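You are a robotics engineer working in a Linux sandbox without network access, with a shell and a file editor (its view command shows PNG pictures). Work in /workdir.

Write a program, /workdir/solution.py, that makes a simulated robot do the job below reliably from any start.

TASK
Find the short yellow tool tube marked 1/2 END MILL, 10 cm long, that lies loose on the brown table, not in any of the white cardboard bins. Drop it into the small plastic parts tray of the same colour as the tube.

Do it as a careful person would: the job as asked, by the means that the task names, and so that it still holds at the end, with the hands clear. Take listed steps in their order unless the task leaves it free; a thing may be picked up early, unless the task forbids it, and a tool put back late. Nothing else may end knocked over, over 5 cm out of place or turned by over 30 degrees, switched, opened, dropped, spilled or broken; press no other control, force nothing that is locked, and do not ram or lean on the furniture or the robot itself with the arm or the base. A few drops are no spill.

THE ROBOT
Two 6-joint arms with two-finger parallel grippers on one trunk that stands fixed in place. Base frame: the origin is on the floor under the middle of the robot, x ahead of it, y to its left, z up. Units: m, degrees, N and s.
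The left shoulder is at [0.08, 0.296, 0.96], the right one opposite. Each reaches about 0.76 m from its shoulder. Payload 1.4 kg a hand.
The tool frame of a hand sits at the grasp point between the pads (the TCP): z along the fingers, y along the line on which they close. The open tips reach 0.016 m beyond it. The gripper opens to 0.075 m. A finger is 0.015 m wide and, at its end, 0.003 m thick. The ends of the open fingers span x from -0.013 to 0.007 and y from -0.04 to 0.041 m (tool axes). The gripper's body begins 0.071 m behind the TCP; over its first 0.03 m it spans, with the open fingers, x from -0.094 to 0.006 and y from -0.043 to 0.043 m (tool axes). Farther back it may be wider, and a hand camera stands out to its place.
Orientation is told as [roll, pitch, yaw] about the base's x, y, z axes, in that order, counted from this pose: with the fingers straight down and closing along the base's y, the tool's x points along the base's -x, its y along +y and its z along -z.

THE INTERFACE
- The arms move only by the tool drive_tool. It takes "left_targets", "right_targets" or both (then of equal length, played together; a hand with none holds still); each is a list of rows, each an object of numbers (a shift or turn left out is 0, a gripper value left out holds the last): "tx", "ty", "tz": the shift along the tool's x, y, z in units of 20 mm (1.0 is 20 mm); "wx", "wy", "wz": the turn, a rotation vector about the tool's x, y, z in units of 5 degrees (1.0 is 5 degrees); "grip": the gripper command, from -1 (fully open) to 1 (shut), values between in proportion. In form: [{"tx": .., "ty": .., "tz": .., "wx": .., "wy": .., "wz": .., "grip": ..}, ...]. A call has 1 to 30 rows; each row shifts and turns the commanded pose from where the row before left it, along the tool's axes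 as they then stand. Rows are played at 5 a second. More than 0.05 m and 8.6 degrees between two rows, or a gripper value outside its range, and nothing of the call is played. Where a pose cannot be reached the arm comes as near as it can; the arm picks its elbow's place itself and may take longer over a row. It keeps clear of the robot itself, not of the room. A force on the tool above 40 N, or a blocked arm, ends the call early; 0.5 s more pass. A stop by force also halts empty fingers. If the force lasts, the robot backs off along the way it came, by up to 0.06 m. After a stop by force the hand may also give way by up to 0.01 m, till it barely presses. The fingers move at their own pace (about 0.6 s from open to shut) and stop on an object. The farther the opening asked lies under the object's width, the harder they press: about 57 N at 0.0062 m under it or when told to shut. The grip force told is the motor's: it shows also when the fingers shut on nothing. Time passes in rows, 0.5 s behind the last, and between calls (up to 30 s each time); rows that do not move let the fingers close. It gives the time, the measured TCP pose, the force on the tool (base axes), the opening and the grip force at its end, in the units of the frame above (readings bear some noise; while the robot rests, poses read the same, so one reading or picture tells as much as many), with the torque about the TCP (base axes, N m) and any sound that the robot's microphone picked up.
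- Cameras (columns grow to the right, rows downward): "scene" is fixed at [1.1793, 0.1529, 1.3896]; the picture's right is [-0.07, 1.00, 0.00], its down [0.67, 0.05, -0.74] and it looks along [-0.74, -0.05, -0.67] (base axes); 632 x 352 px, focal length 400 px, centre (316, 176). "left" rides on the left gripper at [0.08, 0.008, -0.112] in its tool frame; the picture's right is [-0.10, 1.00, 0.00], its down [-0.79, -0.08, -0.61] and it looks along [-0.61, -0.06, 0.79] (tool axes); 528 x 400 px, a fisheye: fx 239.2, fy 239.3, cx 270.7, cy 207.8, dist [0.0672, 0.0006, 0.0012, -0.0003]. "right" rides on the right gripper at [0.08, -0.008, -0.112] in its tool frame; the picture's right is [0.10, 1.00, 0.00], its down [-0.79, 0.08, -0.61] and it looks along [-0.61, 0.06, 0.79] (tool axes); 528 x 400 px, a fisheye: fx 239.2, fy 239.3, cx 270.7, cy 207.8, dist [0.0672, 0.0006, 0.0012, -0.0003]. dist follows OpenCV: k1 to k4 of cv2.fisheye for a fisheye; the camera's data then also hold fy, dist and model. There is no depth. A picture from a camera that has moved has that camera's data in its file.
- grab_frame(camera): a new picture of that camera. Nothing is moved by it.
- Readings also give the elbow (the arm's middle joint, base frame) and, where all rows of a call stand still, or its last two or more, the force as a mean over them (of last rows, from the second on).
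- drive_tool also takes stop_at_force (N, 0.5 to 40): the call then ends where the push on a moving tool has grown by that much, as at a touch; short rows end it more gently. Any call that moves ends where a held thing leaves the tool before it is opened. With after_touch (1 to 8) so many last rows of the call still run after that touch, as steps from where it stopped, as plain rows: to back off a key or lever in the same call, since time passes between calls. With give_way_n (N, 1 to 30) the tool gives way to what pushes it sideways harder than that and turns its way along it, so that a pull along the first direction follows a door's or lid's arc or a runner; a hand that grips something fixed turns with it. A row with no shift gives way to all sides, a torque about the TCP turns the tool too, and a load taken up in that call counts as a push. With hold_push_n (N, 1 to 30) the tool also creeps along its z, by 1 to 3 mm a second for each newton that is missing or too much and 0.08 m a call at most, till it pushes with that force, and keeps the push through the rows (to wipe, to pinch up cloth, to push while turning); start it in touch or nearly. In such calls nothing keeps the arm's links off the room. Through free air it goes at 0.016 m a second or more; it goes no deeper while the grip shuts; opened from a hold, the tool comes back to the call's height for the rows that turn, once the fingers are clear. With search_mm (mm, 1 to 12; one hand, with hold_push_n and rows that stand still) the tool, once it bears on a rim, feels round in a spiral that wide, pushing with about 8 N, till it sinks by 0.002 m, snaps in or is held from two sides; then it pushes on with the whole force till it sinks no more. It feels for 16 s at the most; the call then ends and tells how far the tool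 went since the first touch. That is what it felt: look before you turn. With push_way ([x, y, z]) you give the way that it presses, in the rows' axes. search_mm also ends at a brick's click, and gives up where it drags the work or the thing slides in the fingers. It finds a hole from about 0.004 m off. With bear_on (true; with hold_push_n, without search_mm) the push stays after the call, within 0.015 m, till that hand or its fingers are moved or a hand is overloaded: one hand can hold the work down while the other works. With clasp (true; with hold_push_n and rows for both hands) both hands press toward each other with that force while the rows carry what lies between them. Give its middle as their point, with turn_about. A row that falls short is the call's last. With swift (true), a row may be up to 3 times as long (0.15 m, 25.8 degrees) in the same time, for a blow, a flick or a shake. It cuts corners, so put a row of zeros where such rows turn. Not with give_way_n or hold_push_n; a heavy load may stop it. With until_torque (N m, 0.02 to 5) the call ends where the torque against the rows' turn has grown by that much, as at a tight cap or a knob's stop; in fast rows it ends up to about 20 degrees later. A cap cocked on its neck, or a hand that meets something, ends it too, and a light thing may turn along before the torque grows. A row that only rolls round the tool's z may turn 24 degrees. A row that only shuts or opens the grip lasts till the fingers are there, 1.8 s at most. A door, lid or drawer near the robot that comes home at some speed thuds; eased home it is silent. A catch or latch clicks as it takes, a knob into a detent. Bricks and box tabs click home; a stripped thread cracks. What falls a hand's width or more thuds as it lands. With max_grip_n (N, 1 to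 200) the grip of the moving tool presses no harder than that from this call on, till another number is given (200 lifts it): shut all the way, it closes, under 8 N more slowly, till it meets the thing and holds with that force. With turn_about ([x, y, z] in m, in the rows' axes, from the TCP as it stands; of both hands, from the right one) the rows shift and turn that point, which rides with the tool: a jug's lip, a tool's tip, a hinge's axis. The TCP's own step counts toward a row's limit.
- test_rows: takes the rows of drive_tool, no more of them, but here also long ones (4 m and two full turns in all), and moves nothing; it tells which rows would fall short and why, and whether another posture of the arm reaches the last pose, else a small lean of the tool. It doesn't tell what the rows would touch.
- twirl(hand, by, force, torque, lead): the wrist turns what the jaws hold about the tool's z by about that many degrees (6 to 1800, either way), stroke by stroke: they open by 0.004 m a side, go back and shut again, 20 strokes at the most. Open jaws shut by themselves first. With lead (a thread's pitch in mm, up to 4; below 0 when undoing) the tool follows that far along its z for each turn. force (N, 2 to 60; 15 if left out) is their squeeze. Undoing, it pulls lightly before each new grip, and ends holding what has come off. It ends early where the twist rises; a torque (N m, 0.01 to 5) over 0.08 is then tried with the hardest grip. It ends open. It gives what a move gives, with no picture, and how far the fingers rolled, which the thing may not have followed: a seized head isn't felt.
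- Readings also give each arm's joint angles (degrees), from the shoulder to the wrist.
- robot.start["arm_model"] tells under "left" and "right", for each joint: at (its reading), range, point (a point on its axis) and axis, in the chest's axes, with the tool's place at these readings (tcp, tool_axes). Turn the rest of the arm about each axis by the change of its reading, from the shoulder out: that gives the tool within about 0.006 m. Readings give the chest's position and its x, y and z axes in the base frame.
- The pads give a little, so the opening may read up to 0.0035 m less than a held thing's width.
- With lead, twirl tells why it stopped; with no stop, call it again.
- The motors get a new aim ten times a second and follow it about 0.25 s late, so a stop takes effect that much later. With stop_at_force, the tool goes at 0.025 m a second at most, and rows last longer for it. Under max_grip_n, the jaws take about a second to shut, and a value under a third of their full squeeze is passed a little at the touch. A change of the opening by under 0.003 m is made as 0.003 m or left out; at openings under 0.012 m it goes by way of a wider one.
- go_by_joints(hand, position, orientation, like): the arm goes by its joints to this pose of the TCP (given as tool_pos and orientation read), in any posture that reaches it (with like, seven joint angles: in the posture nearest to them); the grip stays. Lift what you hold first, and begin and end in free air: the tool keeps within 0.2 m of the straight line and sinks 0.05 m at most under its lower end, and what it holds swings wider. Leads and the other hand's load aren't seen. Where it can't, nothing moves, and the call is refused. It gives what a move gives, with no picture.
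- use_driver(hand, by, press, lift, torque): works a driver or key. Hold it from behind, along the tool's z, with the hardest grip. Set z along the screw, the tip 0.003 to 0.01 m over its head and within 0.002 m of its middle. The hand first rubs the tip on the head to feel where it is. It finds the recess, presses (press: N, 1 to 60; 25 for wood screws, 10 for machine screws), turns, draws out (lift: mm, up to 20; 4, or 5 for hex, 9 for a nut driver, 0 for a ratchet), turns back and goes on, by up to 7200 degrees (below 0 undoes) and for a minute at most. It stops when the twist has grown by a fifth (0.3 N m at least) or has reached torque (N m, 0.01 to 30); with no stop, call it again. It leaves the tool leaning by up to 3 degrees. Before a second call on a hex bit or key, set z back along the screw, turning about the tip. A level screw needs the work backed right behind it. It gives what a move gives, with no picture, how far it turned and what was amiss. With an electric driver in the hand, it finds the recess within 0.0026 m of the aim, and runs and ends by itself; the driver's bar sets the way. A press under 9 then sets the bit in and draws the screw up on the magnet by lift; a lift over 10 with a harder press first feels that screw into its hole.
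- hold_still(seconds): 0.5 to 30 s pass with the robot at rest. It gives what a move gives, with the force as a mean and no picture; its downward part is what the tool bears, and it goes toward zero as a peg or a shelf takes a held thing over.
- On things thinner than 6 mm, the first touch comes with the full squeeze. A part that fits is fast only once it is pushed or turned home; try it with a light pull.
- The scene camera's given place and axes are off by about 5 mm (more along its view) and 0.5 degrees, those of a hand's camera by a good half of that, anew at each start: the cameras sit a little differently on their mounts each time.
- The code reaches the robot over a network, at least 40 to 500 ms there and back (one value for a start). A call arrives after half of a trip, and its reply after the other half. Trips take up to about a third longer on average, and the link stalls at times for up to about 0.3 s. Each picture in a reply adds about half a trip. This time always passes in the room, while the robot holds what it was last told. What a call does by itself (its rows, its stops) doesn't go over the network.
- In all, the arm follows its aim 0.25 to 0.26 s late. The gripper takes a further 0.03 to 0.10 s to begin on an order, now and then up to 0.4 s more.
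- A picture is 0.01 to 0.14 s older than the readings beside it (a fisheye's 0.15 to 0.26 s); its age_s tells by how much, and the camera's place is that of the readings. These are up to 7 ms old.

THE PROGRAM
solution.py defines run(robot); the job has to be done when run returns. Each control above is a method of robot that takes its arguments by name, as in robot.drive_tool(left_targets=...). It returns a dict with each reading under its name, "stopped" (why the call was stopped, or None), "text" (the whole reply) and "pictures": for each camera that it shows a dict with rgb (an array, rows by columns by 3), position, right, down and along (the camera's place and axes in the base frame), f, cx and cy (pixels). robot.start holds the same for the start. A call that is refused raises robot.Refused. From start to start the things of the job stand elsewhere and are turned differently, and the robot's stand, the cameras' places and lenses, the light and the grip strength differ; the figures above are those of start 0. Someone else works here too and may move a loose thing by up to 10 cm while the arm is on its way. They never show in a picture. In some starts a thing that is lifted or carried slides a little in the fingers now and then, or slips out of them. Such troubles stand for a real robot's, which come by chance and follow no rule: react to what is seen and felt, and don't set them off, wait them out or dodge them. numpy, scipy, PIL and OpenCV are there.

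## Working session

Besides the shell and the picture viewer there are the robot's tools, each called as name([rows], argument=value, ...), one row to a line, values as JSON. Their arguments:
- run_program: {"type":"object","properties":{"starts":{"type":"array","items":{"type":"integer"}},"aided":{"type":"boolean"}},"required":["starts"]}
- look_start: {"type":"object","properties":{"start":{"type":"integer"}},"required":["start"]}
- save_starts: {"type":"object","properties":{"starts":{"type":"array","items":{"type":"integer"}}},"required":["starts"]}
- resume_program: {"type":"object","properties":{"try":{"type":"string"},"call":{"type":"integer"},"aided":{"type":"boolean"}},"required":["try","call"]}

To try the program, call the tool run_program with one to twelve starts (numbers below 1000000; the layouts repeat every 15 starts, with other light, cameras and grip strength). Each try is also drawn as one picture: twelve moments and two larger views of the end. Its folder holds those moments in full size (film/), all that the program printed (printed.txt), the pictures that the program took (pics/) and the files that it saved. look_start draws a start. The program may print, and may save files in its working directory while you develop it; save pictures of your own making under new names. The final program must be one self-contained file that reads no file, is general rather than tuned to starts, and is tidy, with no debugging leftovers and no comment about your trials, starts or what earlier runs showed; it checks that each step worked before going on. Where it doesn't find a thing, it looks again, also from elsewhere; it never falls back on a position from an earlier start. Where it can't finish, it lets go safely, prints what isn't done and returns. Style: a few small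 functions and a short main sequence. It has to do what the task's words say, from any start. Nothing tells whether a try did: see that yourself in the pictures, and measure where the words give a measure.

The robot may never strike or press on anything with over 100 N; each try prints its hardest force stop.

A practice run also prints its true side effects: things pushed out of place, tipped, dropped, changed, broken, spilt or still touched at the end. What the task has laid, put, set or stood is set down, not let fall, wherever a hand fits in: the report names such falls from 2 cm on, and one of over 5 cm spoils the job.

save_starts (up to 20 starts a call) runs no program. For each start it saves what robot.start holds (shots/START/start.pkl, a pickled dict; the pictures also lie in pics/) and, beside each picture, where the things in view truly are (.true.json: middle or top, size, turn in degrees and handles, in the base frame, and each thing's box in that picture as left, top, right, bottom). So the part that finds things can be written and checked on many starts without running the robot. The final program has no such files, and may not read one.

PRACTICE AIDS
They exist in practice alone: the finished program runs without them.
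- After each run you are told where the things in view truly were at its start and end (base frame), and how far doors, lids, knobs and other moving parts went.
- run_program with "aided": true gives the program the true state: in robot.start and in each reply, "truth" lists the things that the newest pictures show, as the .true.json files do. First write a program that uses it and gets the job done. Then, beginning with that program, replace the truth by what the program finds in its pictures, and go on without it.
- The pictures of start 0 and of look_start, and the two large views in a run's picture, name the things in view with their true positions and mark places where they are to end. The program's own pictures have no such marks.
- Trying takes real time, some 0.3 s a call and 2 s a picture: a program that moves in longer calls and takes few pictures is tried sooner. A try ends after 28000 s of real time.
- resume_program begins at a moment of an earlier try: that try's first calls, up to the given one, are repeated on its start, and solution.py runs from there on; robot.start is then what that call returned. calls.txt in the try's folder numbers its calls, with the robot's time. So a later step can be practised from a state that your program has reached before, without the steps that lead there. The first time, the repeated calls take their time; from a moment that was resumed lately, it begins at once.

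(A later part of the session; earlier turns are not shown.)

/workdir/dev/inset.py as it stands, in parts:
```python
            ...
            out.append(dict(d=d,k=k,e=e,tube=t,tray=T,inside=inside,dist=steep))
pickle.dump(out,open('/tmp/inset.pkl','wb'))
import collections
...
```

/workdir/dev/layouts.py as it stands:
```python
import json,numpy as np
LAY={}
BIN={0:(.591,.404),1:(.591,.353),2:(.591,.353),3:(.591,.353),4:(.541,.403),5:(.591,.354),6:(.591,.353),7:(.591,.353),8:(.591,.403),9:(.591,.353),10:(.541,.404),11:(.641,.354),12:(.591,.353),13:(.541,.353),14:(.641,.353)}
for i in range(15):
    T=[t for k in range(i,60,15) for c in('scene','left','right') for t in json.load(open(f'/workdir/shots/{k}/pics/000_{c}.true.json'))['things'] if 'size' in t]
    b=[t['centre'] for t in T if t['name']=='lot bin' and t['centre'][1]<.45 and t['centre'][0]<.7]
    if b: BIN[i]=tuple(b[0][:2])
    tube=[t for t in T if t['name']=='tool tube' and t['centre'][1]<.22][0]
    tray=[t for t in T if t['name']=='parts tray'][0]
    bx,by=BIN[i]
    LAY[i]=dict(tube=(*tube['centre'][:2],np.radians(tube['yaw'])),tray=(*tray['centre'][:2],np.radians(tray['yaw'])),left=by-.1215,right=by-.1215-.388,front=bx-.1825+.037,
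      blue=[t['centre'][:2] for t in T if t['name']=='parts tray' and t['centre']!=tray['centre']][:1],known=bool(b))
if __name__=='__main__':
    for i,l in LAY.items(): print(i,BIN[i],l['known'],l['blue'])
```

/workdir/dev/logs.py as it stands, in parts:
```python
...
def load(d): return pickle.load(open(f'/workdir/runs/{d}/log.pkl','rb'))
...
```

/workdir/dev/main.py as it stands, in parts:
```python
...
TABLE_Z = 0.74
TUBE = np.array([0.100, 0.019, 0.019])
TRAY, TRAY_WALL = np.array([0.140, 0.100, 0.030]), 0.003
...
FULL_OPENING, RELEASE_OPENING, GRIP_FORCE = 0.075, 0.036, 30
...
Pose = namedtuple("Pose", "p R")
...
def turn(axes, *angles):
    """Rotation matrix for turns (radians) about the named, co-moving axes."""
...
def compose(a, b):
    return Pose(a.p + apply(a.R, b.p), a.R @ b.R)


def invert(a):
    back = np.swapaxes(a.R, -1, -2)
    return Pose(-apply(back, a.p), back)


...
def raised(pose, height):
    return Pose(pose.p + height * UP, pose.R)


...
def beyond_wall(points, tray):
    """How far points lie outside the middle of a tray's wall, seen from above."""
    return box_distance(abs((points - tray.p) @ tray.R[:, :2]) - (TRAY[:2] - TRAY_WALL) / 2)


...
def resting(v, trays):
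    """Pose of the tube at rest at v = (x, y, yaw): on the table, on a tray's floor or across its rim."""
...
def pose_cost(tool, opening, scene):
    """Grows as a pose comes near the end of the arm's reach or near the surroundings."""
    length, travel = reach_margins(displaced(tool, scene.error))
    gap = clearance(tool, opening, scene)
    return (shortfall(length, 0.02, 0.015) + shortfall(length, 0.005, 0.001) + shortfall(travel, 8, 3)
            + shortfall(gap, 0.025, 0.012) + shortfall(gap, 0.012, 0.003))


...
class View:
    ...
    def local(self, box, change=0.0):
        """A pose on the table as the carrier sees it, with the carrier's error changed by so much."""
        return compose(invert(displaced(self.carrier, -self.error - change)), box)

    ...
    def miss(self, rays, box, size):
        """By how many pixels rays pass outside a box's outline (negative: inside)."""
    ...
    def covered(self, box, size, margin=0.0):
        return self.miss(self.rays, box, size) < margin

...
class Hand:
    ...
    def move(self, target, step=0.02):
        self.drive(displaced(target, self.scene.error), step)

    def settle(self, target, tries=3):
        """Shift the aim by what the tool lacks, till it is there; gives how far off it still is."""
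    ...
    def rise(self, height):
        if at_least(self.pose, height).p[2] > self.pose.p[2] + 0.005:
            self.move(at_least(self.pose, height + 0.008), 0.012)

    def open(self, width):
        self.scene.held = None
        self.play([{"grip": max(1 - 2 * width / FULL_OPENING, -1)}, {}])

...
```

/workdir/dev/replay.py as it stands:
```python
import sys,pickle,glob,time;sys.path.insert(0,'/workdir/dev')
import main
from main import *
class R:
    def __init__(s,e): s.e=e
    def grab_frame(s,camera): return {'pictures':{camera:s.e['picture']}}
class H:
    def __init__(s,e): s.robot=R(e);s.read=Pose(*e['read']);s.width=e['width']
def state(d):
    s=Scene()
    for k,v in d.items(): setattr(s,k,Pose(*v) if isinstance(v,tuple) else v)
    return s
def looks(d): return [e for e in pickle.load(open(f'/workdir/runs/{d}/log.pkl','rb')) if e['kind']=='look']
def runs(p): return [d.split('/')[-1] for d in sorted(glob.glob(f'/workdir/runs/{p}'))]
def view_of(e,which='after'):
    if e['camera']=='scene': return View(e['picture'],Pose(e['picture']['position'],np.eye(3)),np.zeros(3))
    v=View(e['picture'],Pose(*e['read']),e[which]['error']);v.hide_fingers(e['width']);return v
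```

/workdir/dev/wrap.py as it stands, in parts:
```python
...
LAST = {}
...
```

```bash
cd /workdir && cat > dev/wrap_rim.py <<'EOF'

# ---------------- practice: let go with one end over the rim ----------------
_deliver = deliver
SAB = {'n': 0}
def deliver(hand, scene):
    SAB['n'] += 1
    rng = np.random.default_rng(int(1e4 * sum(hand.robot.start['left_tool_pos'])) + SAB['n'])
    if SAB['n'] > DROPS:
        return _deliver(hand, scene)
    for _ in range(3000):
        yaw = rng.uniform(-np.pi, np.pi)
        p = scene.tray.p + scene.tray.R @ np.r_[rng.uniform(-.045, .045), rng.uniform(-.03, .03), 0]
        ends = np.sort(beyond_wall(p + np.outer([-.05, .05], [np.cos(yaw), np.sin(yaw), 0]), scene.tray))
        if not (ends[0] < -.014 and -.004 < ends[1] < .014): continue
        p[2] = TABLE_Z + TRAY[2] + 0.022
        target = compose(Pose(p, turn("z", yaw)), invert(scene.held))
        if pose_cost(target, 0.036, scene) < 3: break
    print('SAB', np.round(ends * 1000), round(yaw, 2))
    hand.rise(0.09); hand.move(raised(target, 0.04)); hand.settle(target, 2); hand.open(RELEASE_OPENING)
EOF
cat > dev/wrap_truth.py <<'EOF'

# ---------------- practice: the tube in the tray comes from the truth ----------------
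_look2 = look
def look(hand, scene, camera="left", **k):
    found = _look2(hand, scene, camera, **k)
    T = LAST['frame'].get('truth') or []
    tube = [t for t in T if t['name'] == 'tool tube' and t['centre'][1] < .25 and t['size'][0] == .1]
    trays = [t for t in T if t['name'] == 'parts tray' and scene.tray and np.linalg.norm(scene.tray.p - t['centre']) < .04]
    close = camera == 'left' and scene.tray and np.linalg.norm(LAST['frame']['pictures'][camera]['position'] - scene.tray.p) < .31
    if tube and trays and close and not scene.held and 'tube' not in found:
        t, y = tube[0], trays[0]
        if np.linalg.norm(np.subtract(t['centre'], y['centre'])) < .06 and (SAB['n'] <= DROPS or t['centre'][2] > .757):
            xy = (scene.tray.p + t['centre'] - np.array(y['centre']))[:2]
            scene.tube = found['tube'] = resting(np.r_[xy, np.radians(t['yaw'])], scene.trays)
            print('  truth', t['centre'], round(scene.tube.p[2], 3), t['tilt'], 'tray', y['centre'], y['yaw'])
    return found
EOF
(cat dev/main.py dev/wrap.py dev/wrap_rim.py dev/wrap_truth.py; echo "DROPS = 4") > solution.py; python3 -c "import ast;ast.parse(open('solution.py').read())"
```

```text
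(no output)
```

run_program(starts=[300,302,304,306,309,311], aided=true)

```text
start 300: the program ran to its end; ended at 501 s after 225 calls; force stops 4, the hardest at 40 N; side effects: none; picture: runs/018_start300/film.png
truly, at the start (base frame, m): tool tube middle [0.513, 0.188, 0.749], turned -18.0 degrees; parts tray middle [0.762, 0.06, 0.755], turned 150.0 degrees; tool tube middle [0.533, 0.427, 0.753], turned -177.0 degrees; drill bit middle [0.596, 0.362, 0.748], turned -176.0 degrees; tool tube middle [0.62, 0.32, 0.756], turned 3.0 degrees; lot bin middle [0.591, 0.403, 0.838], turned -90.0 degrees; drill bit middle [0.62, 0.463, 0.747], turned -176.0 degrees; tool tube middle [0.527, 0.565, 0.759], turned -4.0 degrees
truly, at the end (base frame, m): tool tube middle [0.772, 0.045, 0.752], turned 103.0 degrees; parts tray middle [0.764, 0.055, 0.755], turned 147.0 degrees; horizontal mill emergency stop middle [0.338, -0.5, 1.22], slid to 0.0 (shut 0.0, open 0.008); tool tube middle [0.62, 0.32, 0.756], turned 3.0 degrees; drill bit middle [0.596, 0.362, 0.748], turned -176.0 degrees; tool tube middle [0.533, 0.427, 0.753], turned -177.0 degrees; lot bin middle [0.591, 0.403, 0.838], turned -90.0 degrees
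truly, parts that move: horizontal mill emergency stop slides from 0 (shut) to 8 (open) mm: 0 at the start, 0 to 0 on the way, 0 at the end
short by 0.007 m and 1.0 degrees']
CUT None ['left hand out of reach, approached as far as the arm can: row 1 (row 1: joint 4, 6 at its end (1 is at the shoulder); short by 0.007 m and 1.0 degrees']
CUT None ['left hand out of reach, approached as far as the arm can: row 1 (row 1: joint 4, 6 at its end (1 is at the shoulder); short by 0.007 m and 1.0 degrees']
CUT None ['left hand out of reach, approached as far as the arm can: row 1 (row 1: joint 4, 6 at its end (1 is at the shoulder); short by 0.007 m and 1.0 degrees']
CUT None ['left hand out of reach, approached as far as the arm can: row 1 (row 1: joint 6 at its end (1 is at the shoulder); short by 0.0 m and 3.0 degrees)']
CUT None ['left hand out of reach, approached as far as the arm can: row 6 (row 6: joint 4, 6 at its end (1 is at the shoulder); short by 0.01 m and 0.0 degrees)']
CUT None ['left hand out of reach, approached as far as the arm can: row 1 (row 1: joint 4, 6 at its end (1 is at the shoulder); short by 0.006 m and 0.0 degrees']
Setback: the tube isn't seen steadily from close by.
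CUT stopped in row 23 (left hand): the force on the tool passed its limit at 40 N (the readings are from after the stop); the commanded pose is now the measured one []
Setback: stopped in row 23 (left hand): the force on the tool passed its limit at 40 N (the readings are from after the stop); the commanded pose is now the measured one.
CUT stopped in row 22 (left hand): the force on the tool passed its limit at 40 N (the readings are from after the stop); the commanded pose is now the measured one []
Setback: stopped in row 22 (left hand): the force on the tool passed its limit at 40 N (the readings are from after the stop); the commanded pose is now the measured one.
CUT stopped in row 22 (left hand): the force on the tool passed its limit at 40 N (the readings are from after the stop); the commanded pose is now the measured one []
Setback: stopped in row 22 (left hand): the force on the tool passed its limit at 40 N (the readings are from after the stop); the commanded pose is now the measured one.
CUT stopped in row 25 (left hand): the force on the tool passed its limit at 40 N (the readings are from after the stop); the commanded pose is now the measured one []
Setback: stopped in row 25 (left hand): the force on the tool passed its limit at 40 N (the readings are from after the stop); the commanded pose is now the measured one.
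Not done: the tube still lies outside the yellow tray.
clock 499.5 looks 68

start 302: the program ran to its end; ended at 298 s after 182 calls; force stops 0; side effects: none; picture: runs/018_start302/film.png
truly, at the start (base frame, m): tool tube middle [0.715, 0.161, 0.749], turned -20.0 degrees; parts tray middle [0.593, -0.061, 0.755], turned -151.0 degrees; tool tube middle [0.533, 0.377, 0.753], turned -177.0 degrees; tool tube middle [0.62, 0.27, 0.756], turned 3.0 degrees; drill bit middle [0.596, 0.312, 0.748], turned -176.0 degrees
truly, at the end (base frame, m): tool tube middle [0.591, -0.05, 0.752], turned -7.0 degrees; parts tray middle [0.59, -0.055, 0.755], turned -156.0 degrees; tool tube middle [0.62, 0.27, 0.756], turned 3.0 degrees; flange nut middle [0.849, -0.01, 0.751], turned -50.0 degrees; flange nut middle [0.849, 0.03, 0.751], turned -70.0 degrees; flange nut middle [0.849, 0.07, 0.751], turned -90.0 degrees; parts tray middle [0.869, 0.03, 0.755], turned -90.0 degrees; drill bit middle [0.596, 0.312, 0.748], turned -176.0 degrees; flange nut middle [0.889, -0.01, 0.751], turned 10.0 degrees; flange nut middle [0.889, 0.03, 0.751], turned -10.0 degrees; flange nut middle [0.889, 0.07, 0.751], turned -30.0 degrees; lot bin middle [0.591, 0.353, 0.838], turned -90.0 degrees; tool tube middle [0.533, 0.377, 0.753], turned -177.0 degrees
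SAB [-18.  -1.] -0.01
  truth [0.579, -0.078, 0.752] 0.752 0 tray [0.593, -0.061, 0.755] -151.0
  truth [0.579, -0.078, 0.752] 0.752 0 tray [0.593, -0.061, 0.755] -151.0
  truth [0.579, -0.078, 0.752] 0.752 0 tray [0.593, -0.061, 0.755] -151.0
  truth [0.579, -0.078, 0.752] 0.752 0 tray [0.593, -0.061, 0.755] -151.0
SAB [-18.   0.] -0.43
  truth [0.587, -0.06, 0.752] 0.752 90 tray [0.591, -0.067, 0.755] -150.0
  truth [0.587, -0.06, 0.752] 0.752 90 tray [0.591, -0.067, 0.755] -150.0
  truth [0.587, -0.06, 0.752] 0.752 90 tray [0.591, -0.067, 0.755] -150.0
  truth [0.587, -0.06, 0.752] 0.752 90 tray [0.591, -0.067, 0.755] -150.0
SAB [-34.   8.] -0.15
  truth [0.555, -0.038, 0.767] 0.766 93 tray [0.587, -0.054, 0.755] -157.0
  truth [0.555, -0.038, 0.767] 0.766 93 tray [0.587, -0.054, 0.755] -157.0
  truth [0.555, -0.038, 0.767] 0.766 93 tray [0.587, -0.054, 0.755] -157.0
Setback: the tube isn't seen steadily from close by.
  truth [0.555, -0.038, 0.767] 0.766 93 tray [0.587, -0.054, 0.755] -157.0
  truth [0.555, -0.038, 0.767] 0.766 93 tray [0.587, -0.054, 0.755] -157.0
  truth [0.555, -0.038, 0.767] 0.766 93 tray [0.587, -0.054, 0.755] -157.0
Setback: the tube isn't seen steadily from close by.
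  truth [0.555, -0.038, 0.767] 0.766 93 tray [0.587, -0.054, 0.755] -157.0
  truth [0.555, -0.038, 0.767] 0.766 93 tray [0.587, -0.054, 0.755] -157.0
  truth [0.555, -0.038, 0.767] 0.766 93 tray [0.587, -0.054, 0.755] -157.0
  truth [0.555, -0.038, 0.767] 0.766 93 tray [0.587, -0.054, 0.755] -157.0
SAB [-29.   2.] -0.34
  truth [0.561, -0.057, 0.766] 0.752 101 tray [0.586, -0.056, 0.755] -157.0
  truth [0.561, -0.057, 0.766] 0.752 101 tray [0.586, -0.056, 0.755] -157.0
  truth [0.561, -0.057, 0.766] 0.752 101 tray [0.586, -0.056, 0.755] -157.0
  truth [0.561, -0.057, 0.766] 0.752 101 tray [0.586, -0.056, 0.755] -157.0
Done: the tube lies in the yellow tray.
clock 297.6 looks 53

start 304: the program ran to its end; ended at 204 s after 134 calls; force stops 0; side effects: none; picture: runs/018_start304/film.png
truly, at the start (base frame, m): tool tube middle [0.426, 0.128, 0.749], turned 26.0 degrees; parts tray middle [0.467, -0.04, 0.755], turned 98.0 degrees; tool tube middle [0.483, 0.427, 0.753], turned -177.0 degrees; horizontal mill narrow cabinet door middle [0.516, -0.239, 1.363], turned to 0.0 degrees (shut 0.0, open 110.0); lot bin middle [0.541, 0.404, 0.838], turned -90.0 degrees
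truly, at the end (base frame, m): tool tube middle [0.459, -0.038, 0.752], turned 110.0 degrees; parts tray middle [0.462, -0.034, 0.755], turned 100.0 degrees; flange nut middle [0.699, 0.04, 0.751], turned -50.0 degrees; flange nut middle [0.699, 0.08, 0.751], turned -70.0 degrees; flange nut middle [0.699, 0.12, 0.751], turned -90.0 degrees; parts tray middle [0.719, 0.08, 0.755], turned -90.0 degrees; flange nut middle [0.739, 0.04, 0.751], turned 10.0 degrees; flange nut middle [0.739, 0.08, 0.751], turned -10.0 degrees; flange nut middle [0.739, 0.12, 0.751], turned -30.0 degrees; lot bin middle [0.541, 0.404, 0.838], turned -90.0 degrees
truly, parts that move: horizontal mill narrow cabinet door turns from 0 (shut) to 110 (open) degrees: 0 at the start, 0 to 0 on the way, 0 at the end
SAB [-41.  13.] -0.75
  truth [0.439, -0.003, 0.77] 0.768 22 tray [0.466, -0.04, 0.755] 98.0
  truth [0.439, -0.003, 0.77] 0.768 22 tray [0.466, -0.04, 0.755] 98.0
  truth [0.439, -0.003, 0.77] 0.768 22 tray [0.466, -0.04, 0.755] 98.0
  truth [0.439, -0.003, 0.77] 0.768 22 tray [0.466, -0.04, 0.755] 98.0
SAB [-46.   8.] -1.88
CUT stopped in row 3 (left hand): the held thing left the tool; the commanded pose is now the measured one []
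Setback: stopped in row 3 (left hand): the held thing left the tool; the commanded pose is now the measured one.
  truth [0.445, -0.005, 0.768] 0.767 20 tray [0.465, -0.039, 0.755] 98.0
  truth [0.445, -0.005, 0.768] 0.767 20 tray [0.465, -0.039, 0.755] 98.0
  truth [0.445, -0.005, 0.768] 0.767 20 tray [0.465, -0.039, 0.755] 98.0
  truth [0.445, -0.005, 0.768] 0.767 20 tray [0.465, -0.039, 0.755] 98.0
SAB [-22.  11.] 0.63
  truth [0.48, -0.038, 0.752] 0.752 90 tray [0.464, -0.04, 0.755] 99.0
  truth [0.48, -0.038, 0.752] 0.752 90 tray [0.464, -0.04, 0.755] 99.0
  truth [0.48, -0.038, 0.752] 0.752 90 tray [0.464, -0.04, 0.755] 99.0
  truth [0.48, -0.038, 0.752] 0.752 90 tray [0.464, -0.04, 0.755] 99.0
SAB [-37.   3.] -1.73
  truth [0.453, -0.021, 0.752] 0.752 180 tray [0.466, -0.039, 0.755] 99.0
  truth [0.453, -0.021, 0.752] 0.752 180 tray [0.466, -0.039, 0.755] 99.0
  truth [0.453, -0.021, 0.752] 0.752 180 tray [0.466, -0.039, 0.755] 99.0
  truth [0.453, -0.021, 0.752] 0.752 180 tray [0.466, -0.039, 0.755] 99.0
Done: the tube lies in the yellow tray.
clock 203.6 looks 38

start 306: the program ran to its end; ended at 216 s after 133 calls; force stops 0; side effects: none; picture: runs/018_start306/film.png
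truly, at the start (base frame, m): tool tube middle [0.568, 0.105, 0.749], turned 131.0 degrees; parts tray middle [0.558, -0.071, 0.755], turned -9.0 degrees; tool tube middle [0.533, 0.377, 0.753], turned -177.0 degrees; drill bit middle [0.596, 0.312, 0.748], turned -176.0 degrees; lot bin middle [0.591, 0.353, 0.838], turned -90.0 degrees
truly, at the end (base frame, m): tool tube middle [0.555, -0.064, 0.752], turned -8.0 degrees; parts tray middle [0.555, -0.068, 0.755], turned -8.0 degrees; flange nut middle [0.796, -0.01, 0.751], turned -50.0 degrees; flange nut middle [0.796, 0.03, 0.751], turned -70.0 degrees; flange nut middle [0.796, 0.07, 0.751], turned -90.0 degrees; parts tray middle [0.816, 0.03, 0.755], turned -90.0 degrees; flange nut middle [0.836, -0.01, 0.751], turned 10.0 degrees; flange nut middle [0.836, 0.03, 0.751], turned -10.0 degrees; flange nut middle [0.836, 0.07, 0.751], turned -30.0 degrees; drill bit middle [0.596, 0.312, 0.748], turned -176.0 degrees; lot bin middle [0.591, 0.353, 0.838], turned -90.0 degrees; tool tube middle [0.533, 0.377, 0.753], turned -177.0 degrees
truly, parts that move: horizontal mill emergency stop slides from 0 (shut) to 8 (open) mm: 0 at the start, 0 to 0 on the way, 0 at the end
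SAB [-13.  16.] -1.82
CUT None ['left hand out of reach, approached as far as the arm can: row 21 (row 21: joint 4, 6 at its end (1 is at the shoulder); short by 0.004 m and 5.0 degre']
CUT None ['left hand out of reach, approached as far as the arm can: row 1 (row 1: joint 4, 6 at its end (1 is at the shoulder); short by 0.005 m and 3.0 degrees']
CUT None ['left hand out of reach, approached as far as the arm can: row 1 (row 1: joint 4, 6 at its end (1 is at the shoulder); short by 0.005 m and 3.0 degrees']
CUT None ['left hand out of reach, approached as far as the arm can: row 2 (row 2: joint 4, 6 at its end (1 is at the shoulder); short by 0.012 m and 0.0 degrees']
CUT None ['left hand out of reach, approached as far as the arm can: row 2 (row 2: joint 4, 6 at its end (1 is at the shoulder); short by 0.013 m and 0.0 degrees']
SAB [-42.  13.] -0.88
  truth [0.519, -0.048, 0.769] 0.767 160 tray [0.558, -0.071, 0.755] -10.0
  truth [0.519, -0.048, 0.769] 0.767 160 tray [0.558, -0.071, 0.755] -10.0
  truth [0.519, -0.048, 0.769] 0.767 160 tray [0.558, -0.071, 0.755] -10.0
  truth [0.519, -0.048, 0.769] 0.767 160 tray [0.558, -0.071, 0.755] -10.0
SAB [-21.  -1.] 0.06
  truth [0.545, -0.047, 0.752] 0.752 180 tray [0.554, -0.069, 0.755] -8.0
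  truth [0.545, -0.047, 0.752] 0.752 180 tray [0.554, -0.069, 0.755] -8.0
  truth [0.545, -0.047, 0.752] 0.752 180 tray [0.554, -0.069, 0.755] -8.0
  truth [0.545, -0.047, 0.752] 0.752 180 tray [0.554, -0.069, 0.755] -8.0
SAB [-44.   4.] 0.13
  truth [0.577, -0.056, 0.766] 0.752 164 tray [0.554, -0.068, 0.755] -8.0
Done: the tube lies in the yellow tray.
clock 216.0 looks 36

start 309: the program ran to its end; ended at 219 s after 143 calls; force stops 0; side effects: none; picture: runs/018_start309/film.png
truly, at the start (base frame, m): tool tube middle [0.494, 0.155, 0.749], turned -91.0 degrees; parts tray middle [0.596, 0.006, 0.755], turned -63.0 degrees; tool tube middle [0.527, 0.515, 0.759], turned -4.0 degrees; end mill middle [0.503, 0.594, 0.75], turned -1.0 degrees; tool tube middle [0.504, 0.633, 0.756], turned -168.0 degrees; tool tube middle [0.531, 0.564, 0.753], turned 7.0 degrees; tool tube middle [0.533, 0.377, 0.753], turned -177.0 degrees; tool tube middle [0.522, 0.687, 0.759], turned 8.0 degrees
truly, at the end (base frame, m): tool tube middle [0.587, -0.001, 0.752], turned 122.0 degrees; parts tray middle [0.588, 0.0, 0.755], turned -57.0 degrees; tool tube middle [0.62, 0.27, 0.756], turned 3.0 degrees; flange nut middle [0.799, 0.03, 0.751], turned -70.0 degrees; flange nut middle [0.799, -0.01, 0.751], turned -50.0 degrees; flange nut middle [0.799, 0.07, 0.751], turned -90.0 degrees; parts tray middle [0.819, 0.03, 0.755], turned -90.0 degrees; drill bit middle [0.595, 0.313, 0.748], turned -176.0 degrees; flange nut middle [0.839, 0.03, 0.751], turned -10.0 degrees; flange nut middle [0.839, -0.01, 0.751], turned 10.0 degrees; flange nut middle [0.839, 0.07, 0.751], turned -30.0 degrees; lot bin middle [0.591, 0.354, 0.838],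 turned -90.0 degrees; tool tube middle [0.533, 0.377, 0.753], turned -177.0 degrees; drill bit middle [0.62, 0.413, 0.747], turned -176.0 degrees
SAB [-20.   3.] -1.13
SAB [-18.   4.] -0.51
  truth [0.566, 0.022, 0.767] 0.766 18 tray [0.596, 0.006, 0.755] -63.0
  truth [0.566, 0.022, 0.767] 0.766 18 tray [0.596, 0.006, 0.755] -63.0
  truth [0.566, 0.022, 0.767] 0.766 18 tray [0.596, 0.006, 0.755] -63.0
  truth [0.566, 0.022, 0.767] 0.766 18 tray [0.596, 0.006, 0.755] -63.0
SAB [-46.  13.] -0.46
  truth [0.574, 0.022, 0.766] 0.752 96 tray [0.594, 0.008, 0.755] -60.0
  truth [0.574, 0.022, 0.766] 0.752 96 tray [0.594, 0.008, 0.755] -60.0
  truth [0.574, 0.022, 0.766] 0.752 96 tray [0.594, 0.008, 0.755] -60.0
  truth [0.574, 0.022, 0.766] 0.752 96 tray [0.594, 0.008, 0.755] -60.0
SAB [-29.  -3.] -0.44
  truth [0.589, 0.011, 0.752] 0.752 90 tray [0.587, 0.004, 0.755] -57.0
  truth [0.589, 0.011, 0.752] 0.752 90 tray [0.587, 0.004, 0.755] -57.0
  truth [0.589, 0.011, 0.752] 0.752 90 tray [0.587, 0.004, 0.755] -57.0
  truth [0.589, 0.011, 0.752] 0.752 90 tray [0.587, 0.004, 0.755] -57.0
Done: the tube lies in the yellow tray.
clock 219.3 looks 39

start 311: the program ran to its end; ended at 240 s after 160 calls; force stops 0; side effects: none; picture: runs/018_start311/film.png
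truly, at the start (base frame, m): tool tube middle [0.528, 0.16, 0.749], turned -168.0 degrees; parts tray middle [0.573, -0.038, 0.755], turned -41.0 degrees; tool tube middle [0.583, 0.377, 0.753], turned -177.0 degrees; drill bit middle [0.646, 0.312, 0.748], turned -176.0 degrees; tool tube middle [0.67, 0.27, 0.756], turned 3.0 degrees; lot bin middle [0.641, 0.353, 0.838], turned -90.0 degrees; tool tube middle [0.577, 0.515, 0.759], turned -4.0 degrees; drill bit middle [0.67, 0.413, 0.747], turned -176.0 degrees
truly, at the end (base frame, m): tool tube middle [0.555, -0.057, 0.752], turned 143.0 degrees; parts tray middle [0.561, -0.051, 0.755], turned -33.0 degrees; tool tube middle [0.67, 0.27, 0.756], turned 3.0 degrees; flange nut middle [0.853, -0.01, 0.751], turned -50.0 degrees; flange nut middle [0.853, 0.03, 0.751], turned -70.0 degrees; flange nut middle [0.853, 0.07, 0.751], turned -90.0 degrees; drill bit middle [0.646, 0.312, 0.748], turned -176.0 degrees; parts tray middle [0.873, 0.03, 0.755], turned -90.0 degrees; flange nut middle [0.893, -0.01, 0.751], turned 10.0 degrees; flange nut middle [0.893, 0.03, 0.751], turned -10.0 degrees; flange nut middle [0.893, 0.07, 0.751], turned -30.0 degrees; lot bin middle [0.641, 0.353, 0.838], turned -90.0 degrees; tool tube middle [0.583, 0.377, 0.753], turned -177.0 degrees
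SAB [-40.   7.] -0.17
  truth [0.538, -0.033, 0.768] 0.767 18 tray [0.573, -0.038, 0.755] -41.0
  truth [0.538, -0.033, 0.768] 0.767 18 tray [0.573, -0.038, 0.755] -41.0
  truth [0.538, -0.033, 0.768] 0.767 18 tray [0.573, -0.038, 0.755] -41.0
  truth [0.538, -0.033, 0.768] 0.767 18 tray [0.573, -0.038, 0.755] -41.0
SAB [-26.   6.] 0.15
  truth [0.567, -0.044, 0.752] 0.752 90 tray [0.571, -0.038, 0.755] -41.0
  truth [0.567, -0.044, 0.752] 0.752 90 tray [0.571, -0.038, 0.755] -41.0
  truth [0.567, -0.044, 0.752] 0.752 90 tray [0.571, -0.038, 0.755] -41.0
  truth [0.567, -0.044, 0.752] 0.752 90 tray [0.571, -0.038, 0.755] -41.0
SAB [-24.  12.] -0.23
  truth [0.551, -0.043, 0.752] 0.752 90 tray [0.562, -0.051, 0.755] -35.0
  truth [0.551, -0.043, 0.752] 0.752 90 tray [0.562, -0.051, 0.755] -35.0
  truth [0.551, -0.043, 0.752] 0.752 90 tray [0.562, -0.051, 0.755] -35.0
  truth [0.551, -0.043, 0.752] 0.752 90 tray [0.562, -0.051, 0.755] -35.0
SAB [-42.   2.] -1.06
  truth [0.542, -0.039, 0.756] 0.752 42 tray [0.561, -0.051, 0.755] -35.0
  truth [0.542, -0.039, 0.756] 0.752 42 tray [0.561, -0.051, 0.755] -35.0
  truth [0.542, -0.039, 0.756] 0.752 42 tray [0.561, -0.051, 0.755] -35.0
  truth [0.542, -0.039, 0.756] 0.752 42 tray [0.561, -0.051, 0.755] -35.0
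Setback: the fingers missed the tube.
  truth [0.546, -0.04, 0.752] 0.752 90 tray [0.561, -0.052, 0.755] -34.0
  truth [0.546, -0.04, 0.752] 0.752 90 tray [0.561, -0.052, 0.755] -34.0
  truth [0.546, -0.04, 0.752] 0.752 90 tray [0.561, -0.052, 0.755] -34.0
  truth [0.546, -0.04, 0.752] 0.752 90 tray [0.561, -0.052, 0.755] -34.0
Done: the tube lies in the yellow tray.
clock 239.9 looks 44
```

```bash
cd /workdir && cp dev/main.py solution.py && cp dev/main.py dev/main_v3.py && cut -c1-210 runs/018_start300/printed.txt | uniq -c | head -50; python3 - <<'EOF'
import pickle,numpy as np
np.set_printoptions(precision=0,suppress=True,linewidth=220)
L=pickle.load(open('/workdir/runs/018_start300/log.pkl','rb'))
k=0;last=None
for i,e in enumerate(L):
    if e['kind']=='look': k+=1; continue
    r=e['reading']
    j=np.array(r['left_joint angles'])
    if last is None or abs(j-last).max()>25 or r['stopped']: print(i,k,r['clock'],np.array(r['left_tool_pos'])*1000,np.array(r['left_orientation']),j,(r['stopped'] or '')[:50])
    last=j
EOF
```

```text
      1 SAB [-11.   6.] -1.73
      1 SAB [-19.  -6.] 1.81
      1 SAB [-22.   6.] -1.23
      1 SAB [-28.  14.] 2.25
      1 CUT None ['left hand out of reach, approached as far as the arm can: row 8 (row 8: joint 4 at its end (1 is at the shoulder); short by 0.001 m and 4.0 degrees)']
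      2 CUT None ['left hand out of reach, approached as far as the arm can: row 1 (row 1: joint 4 at its end (1 is at the shoulder); short by 0.007 m and 1.0 degrees)']
     13 CUT None ['left hand out of reach, approached as far as the arm can: row 1 (row 1: joint 4, 6 at its end (1 is at the shoulder); short by 0.007 m and 1.0 degrees']
      1 CUT None ['left hand out of reach, approached as far as the arm can: row 1 (row 1: joint 6 at its end (1 is at the shoulder); short by 0.0 m and 3.0 degrees)']
      1 CUT None ['left hand out of reach, approached as far as the arm can: row 6 (row 6: joint 4, 6 at its end (1 is at the shoulder); short by 0.01 m and 0.0 degrees)']
      1 CUT None ['left hand out of reach, approached as far as the arm can: row 1 (row 1: joint 4, 6 at its end (1 is at the shoulder); short by 0.006 m and 0.0 degrees']
      1 Setback: the tube isn't seen steadily from close by.
      1 CUT stopped in row 23 (left hand): the force on the tool passed its limit at 40 N (the readings are from after the stop); the commanded pose is now the measured one []
      1 Setback: stopped in row 23 (left hand): the force on the tool passed its limit at 40 N (the readings are from after the stop); the commanded pose is now the measured one.
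      1 CUT stopped in row 22 (left hand): the force on the tool passed its limit at 40 N (the readings are from after the stop); the commanded pose is now the measured one []
      1 Setback: stopped in row 22 (left hand): the force on the tool passed its limit at 40 N (the readings are from after the stop); the commanded pose is now the measured one.
      1 CUT stopped in row 22 (left hand): the force on the tool passed its limit at 40 N (the readings are from after the stop); the commanded pose is now the measured one []
      1 Setback: stopped in row 22 (left hand): the force on the tool passed its limit at 40 N (the readings are from after the stop); the commanded pose is now the measured one.
      1 CUT stopped in row 25 (left hand): the force on the tool passed its limit at 40 N (the readings are from after the stop); the commanded pose is now the measured one []
      1 Setback: stopped in row 25 (left hand): the force on the tool passed its limit at 40 N (the readings are from after the stop); the commanded pose is now the measured one.
      1 Not done: the tube still lies outside the yellow tray.
      1 clock 499.5 looks 68
0 0 2.7 [320. 229. 962.] [-0. -0. -0.] [ 13.   9.   0. 100.  72.  90.  13.] 
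1 0 5.8 [ 340.  140. 1000.] [ -0. -38. -23.] [ 31. -14.   0. 118.  38.  94.   6.] 
4 1 12.6 [468. 184. 879.] [ -0. -40. -16.] [ 16.  14.   0. 119.   7.  89.  -1.] 
16 5 35.9 [604.  85. 812.] [  2. -36. -82.] [ 16.  75.   0.  26.  60.  58. -60.] 
22 5 56.7 [ 342.  140. 1008.] [ -1. -42. -24.] [ 31. -17.   0. 120.  35.  94.   5.] 
25 6 65.6 [582. 101. 886.] [  4. -37. -88.] [ 15.  63.   0.  32.  68.  56. -67.] 
31 8 77.2 [628.  45. 879.] [ 22. -40. -99.] [ 19.  63.   0.  40.  44.  59. -62.] 
45 12 104.1 [676. 104. 832.] [ -3. -41.   8.] [ 20.  77.   0.  22.  42. 106.  22.] 
51 12 120.2 [ 343.  139. 1015.] [ -2. -43. -22.] [ 31. -17.   0. 119.  35.  94.   6.] 
54 13 127.8 [610.  98. 889.] [ -6. -35.  28.] [ 24.  60.   0.  37.  54. 112.  44.] 
68 17 157.3 [632. 122. 823.] [ -0. -41. -70.] [ 11.  75.   0.  26.  55.  55. -51.] 
75 17 176.2 [ 342.  139. 1012.] [ -3. -42. -22.] [ 30. -17.   0. 119.  36.  92.   6.] 
78 18 183.9 [602. 118. 889.] [  2. -40. -62.] [ 14.  52.   0.  56.  42.  63. -41.] 
91 22 212.1 [524. 127. 805.] [ 7. -2. 70.] [16. 73.  0. 30. 84. 92. 86.] 
92 22 214.6 [505. 136. 797.] [ 10. -13.  94.] [ 18.  67.   0.  42.  85.  98. 115.] 
112 22 244.2 [ 335.  144. 1024.] [ -2. -40. -22.] [ 30. -16.   0. 115.  42.  93.   6.] 
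115 23 251.9 [480. 141. 899.] [  4. -16. -75.] [ 21.  35.   0.  77.  56.  80. -52.] 
127 27 275.2 [722.  72. 861.] [ 40. -51. -70.] [ 20.  66.   0.  51.   2.  87. -29.] 
140 29 297.8 [ 337.  141. 1032.] [ -1. -41. -23.] [ 31. -16.   0. 114.  42.  93.   6.] 
144 31 308.3 [ 536. -203.  917.] [-41. -41.  30.] [ 49.  69.   0.  28.  31. 111.  52.] 
146 32 313.6 [ 335.  140. 1031.] [ -4. -39. -21.] [ 30. -16.   0. 113.  43.  91.   7.] 
150 34 323.7 [ 542. -203.  916.] [-44. -40.  33.] [ 48.  69.   0.  30.  28. 111.  54.] 
152 35 328.9 [ 338.  140. 1035.] [ -5. -40. -21.] [ 30. -16.   0. 112.  43.  91.   7.] 
156 37 339.0 [ 547. -203.  915.] [-44. -40.  34.] [ 48.  69.   0.  29.  28. 111.  54.] 
158 38 344.3 [ 338.  141. 1036.] [ -5. -40. -21.] [ 29. -16.   0. 112.  44.  91.   7.] 
162 40 354.4 [ 547. -202.  917.] [-45. -40.  34.] [ 48.  68.   0.  31.  26. 111.  54.] 
164 41 359.6 [ 337.  141. 1035.] [ -5. -40. -20.] [ 29. -16.   0. 112.  44.  90.   7.] 
172 45 374.3 [ 546. -202.  917.] [-44. -40.  33.] [ 48.  69.   0.  29.  28. 110.  54.] 
174 46 379.6 [ 337.  141. 1035.] [ -5. -40. -20.] [ 29. -16.   0. 112.  44.  90.   7.] 
178 48 389.7 [ 547. -203.  917.] [-45. -40.  34.] [ 48.  69.   0.  29.  28. 111.  54.] 
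180 49 395.0 [ 337.  141. 1038.] [ -5. -40. -20.] [ 29. -16.   0. 112.  44.  90.   7.] 
184 51 404.3 [ 527. -196.  927.] [-42. -41.  25.] [ 48.  60.   0.  44.  22. 106.  49.] stopped in row 23 (left hand): the force on the to
186 51 409.5 [ 342.  137. 1021.] [ -5. -42. -21.] [ 30. -17.   0. 117.  37.  91.   6.] 
190 53 418.6 [ 533. -197.  928.] [-44. -42.  25.] [ 47.  60.   0.  45.  18. 105.  47.] stopped in row 22 (left hand): the force on the to
192 53 423.8 [ 342.  138. 1019.] [ -4. -41. -21.] [ 30. -16.   0. 117.  38.  92.   6.] 
196 55 433.9 [ 556. -203.  914.] [-45. -42.  34.] [ 48.  72.   0.  24.  28. 111.  53.] 
198 56 439.1 [ 344.  138. 1020.] [ -5. -42. -20.] [ 29. -17.   0. 117.  37.  91.   7.] 
202 58 449.4 [ 560. -204.  910.] [-47. -41.  36.] [ 48.  74.   0.  23.  27. 112.  54.] 
204 59 454.6 [ 343.  138. 1020.] [ -4. -42. -21.] [ 30. -17.   0. 117.  37.  91.   6.] 
208 61 464.7 [ 560. -203.  913.] [-46. -42.  36.] [ 47.  73.   0.  24.  27. 111.  53.] 
210 62 469.9 [ 342.  138. 1022.] [ -5. -42. -20.] [ 29. -17.   0. 117.  37.  91.   6.] 
214 64 479.2 [ 533. -197.  923.] [-43. -43.  26.] [ 48.  60.   0.  45.  19. 106.  47.] stopped in row 22 (left hand): the force on the to
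216 64 484.4 [ 342.  138. 1019.] [ -4. -42. -21.] [ 30. -16.   0. 117.  37.  92.   7.] 
220 66 494.2 [ 546. -199.  916.] [-40. -42.  28.] [ 48.  71.   0.  25.  31. 110.  50.] stopped in row 25 (left hand): the force on the to
222 66 499.5 [ 344.  136. 1018.] [ -6. -44. -20.] [ 29. -18.   0. 119.  34.  91.   7.] 
```

View /workdir/runs/018_start300/film.png

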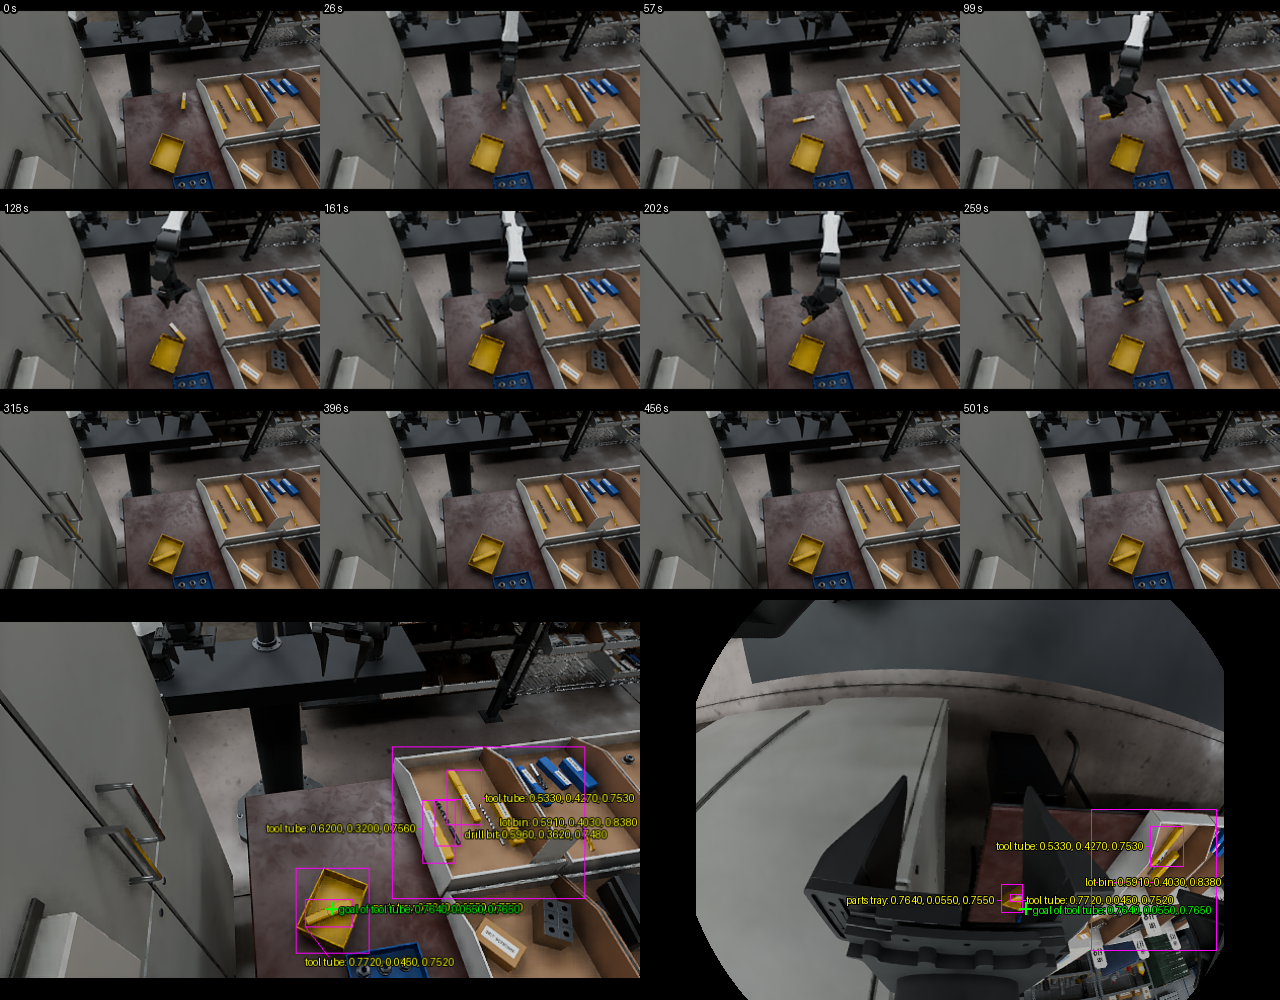

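```bash
cd /workdir && sed -n 40,70p dev/show.py; python3 - <<'EOF'
import sys;sys.path.insert(0,'/workdir/dev')
from replay import *
np.set_printoptions(precision=3,suppress=True,linewidth=220)
L=looks('018_start300')
for k in range(28,36):
    e=L[k];a=e['after'];print(k,e['by'],e['camera'],e['found'],a['tube'][0],a['bins'],a['tray'][0])
e=L[30];v=view_of(e);im=e['picture']['rgb'].copy();o=im.copy();o[v.yellow]=[255,0,255]
o[v.covered(v.local(Pose(*e['after']['tube'])),TUBE)&~v.yellow]=[0,255,255]
cv2.imwrite('/tmp/m0.png',cv2.resize(np.hstack([im,o]),None,fx=1.25,fy=1.25)[...,::-1])
from layouts import LAY
print(LAY)
EOF
```

```text
                b=compose(read if n=='held' else M,Pose(*a[n]))
                cam.draw(im,pic,cam.boxedges(-size/2,size/2),1,(0,255,255) if n in e['found'] else (255,0,0),b.R,b.p)
        if a['bins']: cam.draw(im,pic,[(np.array([.5,a['bins'],z]),np.array([.7,a['bins'],z])) for z in(.74,.833)],1,(0,255,0),M.R,M.p)
        im=cv2.resize(im,(528,294),interpolation=cv2.INTER_AREA) if e['camera']=='scene' else im[:294]
        ims.append(cv2.putText(im.copy(),str(k),(5,25),0,.9,(255,255,255),2))
    while len(ims)%cols: ims.append(0*ims[0])
    cv2.imwrite(out,cv2.resize(np.vstack([np.hstack(ims[i:i+cols]) for i in range(0,len(ims),cols)]),None,fx=S,fy=S,interpolation=cv2.INTER_AREA)[...,::-1])
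if __name__=='__main__':
    args=sys.argv[1:]
    if args[0]=='s': idx=list(map(int,args[2:]));sheet(args[1],idx,cols=3 if 0<len(idx)<=6 else 4,S=1 if 0<len(idx)<=6 else .75)
    else:
        for p in args[1:]:
            for d in sorted(glob.glob(f'/workdir/runs/{p}')): print('==',d.split('/')[-1]);table(d.split('/')[-1],args[0]=='d')
28 look left ['tray', 'blue_tray'] [0.506 0.13  0.749] 0.26800000000000046 [0.765 0.058 0.755]
29 look left ['tray', 'blue_tray'] [0.506 0.13  0.749] 0.2680000000000005 [0.736 0.049 0.755]
30 look scene ['tray', 'blue_tray', 'content', 'tube'] [ 0.58  -0.317  0.749] 0.2860000000000006 [0.753 0.06  0.755]
31 look left ['tray', 'blue_tray'] [ 0.58  -0.317  0.749] 0.2860000000000006 [0.759 0.037 0.755]
32 look left ['tray', 'blue_tray'] [ 0.58  -0.317  0.749] 0.27800000000000064 [0.742 0.057 0.755]
33 look scene ['tray', 'blue_tray', 'content', 'tube'] [ 0.581 -0.317  0.749] 0.2860000000000007 [0.753 0.059 0.755]
34 look left ['tray', 'blue_tray'] [ 0.581 -0.317  0.749] 0.2860000000000007 [0.758 0.038 0.755]
35 look left ['tray', 'blue_tray'] [ 0.581 -0.317  0.749] 0.27800000000000075 [0.741 0.058 0.755]
{0: {'tube': (0.513, 0.188, np.float64(-0.3141592653589793)), 'tray': (0.762, 0.06, np.float64(2.6179938779914944)), 'left': 0.28250000000000003, 'right': -0.10549999999999998, 'front': 0.44549999999999995, 'blue': [], 'known': True}, 1: {'tube': (0.628, 0.175, np.float64(-0.20943951023931956)), 'tray': (0.574, -0.045, np.float64(-2.0245819323134224)), 'left': 0.23149999999999998, 'right': -0.15650000000000003, 'front': 0.44549999999999995, 'blue': [], 'known': True}, 2: {'tube': (0.715, 0.161, np.float64(-0.3490658503988659)), 'tray': (0.593, -0.061, np.float64(-2.6354471705114375)), 'left': 0.23149999999999998, 'right': -0.15650000000000003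, 'front': 0.44549999999999995, 'blue': [], 'known': True}, 3: {'tube': (0.536, 0.11, np.float64(-0.7853981633974483)), 'tray': (0.653, -0.106, np.float64(-0.05235987755982989)), 'left': 0.23149999999999998, 'right': -0.15650000000000003, 'front': 0.44549999999999995, 'blue': [], 'known': True}, 4: {'tube': (0.426, 0.128, np.float64(0.4363323129985824)), 'tray': (0.467, -0.04, np.float64(1.710422666954443)), 'left': 0.28150000000000003, 'right': -0.10649999999999998, 'front': 0.3955, 'blue': [], 'known': True}, 5: {'tube': (0.549, 0.152, np.float64(-1.9373154697137058)), 'tray': (0.581, -0.083, np.float64(-0.9948376736367679)), 'left': 0.23249999999999998, 'right': -0.15550000000000003, 'front': 0.44549999999999995, 'blue': [], 'known': True}, 6: {'tube': (0.568, 0.105, np.float64(2.2863813201125716)), 'tray': (0.558, -0.071, np.float64(-0.15707963267948966)), 'left': 0.23149999999999998, 'right': -0.15650000000000003, 'front': 0.44549999999999995, 'blue': [], 'known': True}, 7: {'tube': (0.509, 0.094, np.float64(1.3788101090755203)), 'tray': (0.488, -0.073, np.float64(-1.8325957145940461)), 'left': 0.23149999999999998, 'right': -0.15650000000000003, 'front': 0.44549999999999995, 'blue': [], 'known': True}, 8: {'tube': (0.525, 0.149, np.float64(-1.0995574287564276)), 'tray': (0.708, -0.006, np.float64(-1.1519173063162575)), 'left': 0.28250000000000003, 'right': -0.10549999999999998, 'front': 0.4955, 'blue': [], 'known': True}, 9: {'tube': (0.494, 0.155, np.float64(-1.5882496193148399)), 'tray': (0.596, 0.006, np.float64(-1.0995574287564276)), 'left': 0.23149999999999998, 'right': -0.15650000000000003, 'front': 0.44549999999999995, 'blue': [], 'known': True}, 10: {'tube': (0.666, 0.172, np.float64(0.2792526803190927)), 'tray': (0.698, -0.032, np.float64(1.6406094968746698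)), 'left': 0.28250000000000003, 'right': -0.10549999999999998, 'front': 0.3955, 'blue': [], 'known': True}, 11: {'tube': (0.528, 0.16, np.float64(-2.9321531433504737)), 'tray': (0.573, -0.038, np.float64(-0.7155849933176751)), 'left': 0.23249999999999998, 'right': -0.15550000000000003, 'front': 0.4955, 'blue': [], 'known': True}, 12: {'tube': (0.62, 0.056, np.float64(-2.827433388230814)), 'tray': (0.655, -0.095, np.float64(0.15707963267948966)), 'left': 0.23149999999999998, 'right': -0.15650000000000003, 'front': 0.44549999999999995, 'blue': [], 'known': True}, 13: {'tube': (0.447, 0.107, np.float64(-1.8325957145940461)), 'tray': (0.507, -0.047, np.float64(-1.2042771838760873)), 'left': 0.23149999999999998, 'right': -0.15650000000000003, 'front': 0.3955, 'blue': [], 'known': True}, 14: {'tube': (0.54, 0.091, np.float64(-2.076941809873252)), 'tray': (0.634, -0.071, np.float64(-2.8099800957108707)), 'left': 0.23149999999999998, 'right': -0.15650000000000003, 'front': 0.4955, 'blue': [], 'known': True}}
```

View /tmp/m0.png

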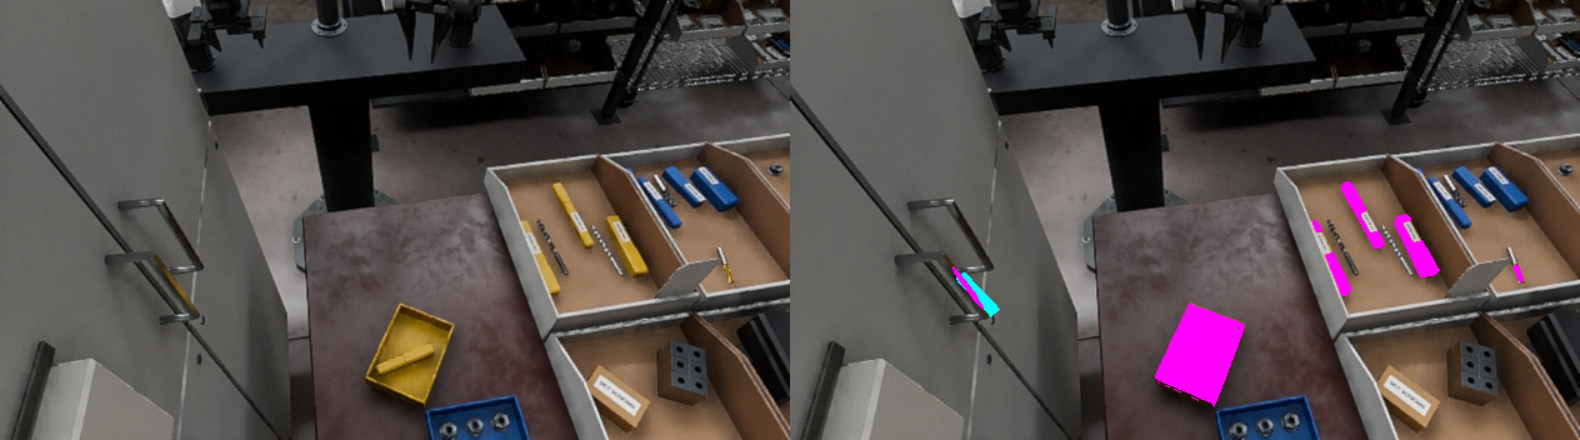

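```bash
cd /workdir && python3 dev/inset.py | head -1 && cat > dev/inview.py <<'EOF'
import sys;sys.path.insert(0,'/workdir/dev')
from replay import *
def crop(o,size=200,draw=None,text=''):
    e=o['e'];s=state(e['after']);view=view_of(e);pic=e['picture'];im=np.ascontiguousarray((255*(pic['rgb']/255)**.8).astype(np.uint8))
    m=view.covered(view.local(s.tray),TRAY);ys,xs=np.nonzero(m);cx,cy=(xs.min()+xs.max())/2,(ys.min()+ys.max())/2;r=.58*max(np.ptp(xs),np.ptp(ys));sc=size/(2*r)
    M=np.array([[sc,0,size/2-sc*cx],[0,sc,size/2-sc*cy]]);out=cv2.warpAffine(im,M,(size,size),flags=cv2.INTER_CUBIC)
    if draw is not None:
        mm=cv2.warpAffine(view.miss(view.rays,view.local(draw),TUBE).astype(np.float32),M,(size,size),borderValue=9)<0;cv2.drawContours(out,cv2.findContours(mm.astype(np.uint8),0,1)[0],-1,(0,255,255),1)
    cv2.putText(out,'%s/%d %s'%(o['d'].split('start')[1],o['k'],'%d'%round((o['tube']['centre'][2]-.74)*1000) if o['inside'] else '-'),(2,14),0,.5,(255,255,255),1)
    cv2.putText(out,text,(2,size-5),0,.45,(255,255,255),1)
    return out
def save(ims,cols=8):
    while len(ims)%cols: ims.append(0*ims[0])
    cv2.imwrite('/tmp/m0.png',np.vstack([np.hstack(ims[i:i+cols]) for i in range(0,len(ims),cols)])[...,::-1])
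D=[o for o in pickle.load(open('/tmp/inset.pkl','rb')) if o['e']['camera']=='left' and o['dist']<.31]
if __name__=='__main__':
    print(len(D));save([crop(o) for o in D if o['inside'] and o['tube']['centre'][2]>.755][:48])
EOF
python3 dev/inview.py
```

```text
Counter({('left', np.True_, False, np.False_): 142, ('left', np.True_, False, np.True_): 92, ('scene', np.True_, False, np.False_): 76, ('left', np.True_, True, np.True_): 44, ('left', np.False_, np.False_, np.True_): 18, ('left', np.True_, True, np.False_): 15, ('scene', np.True_, True, np.False_): 12})
156
```

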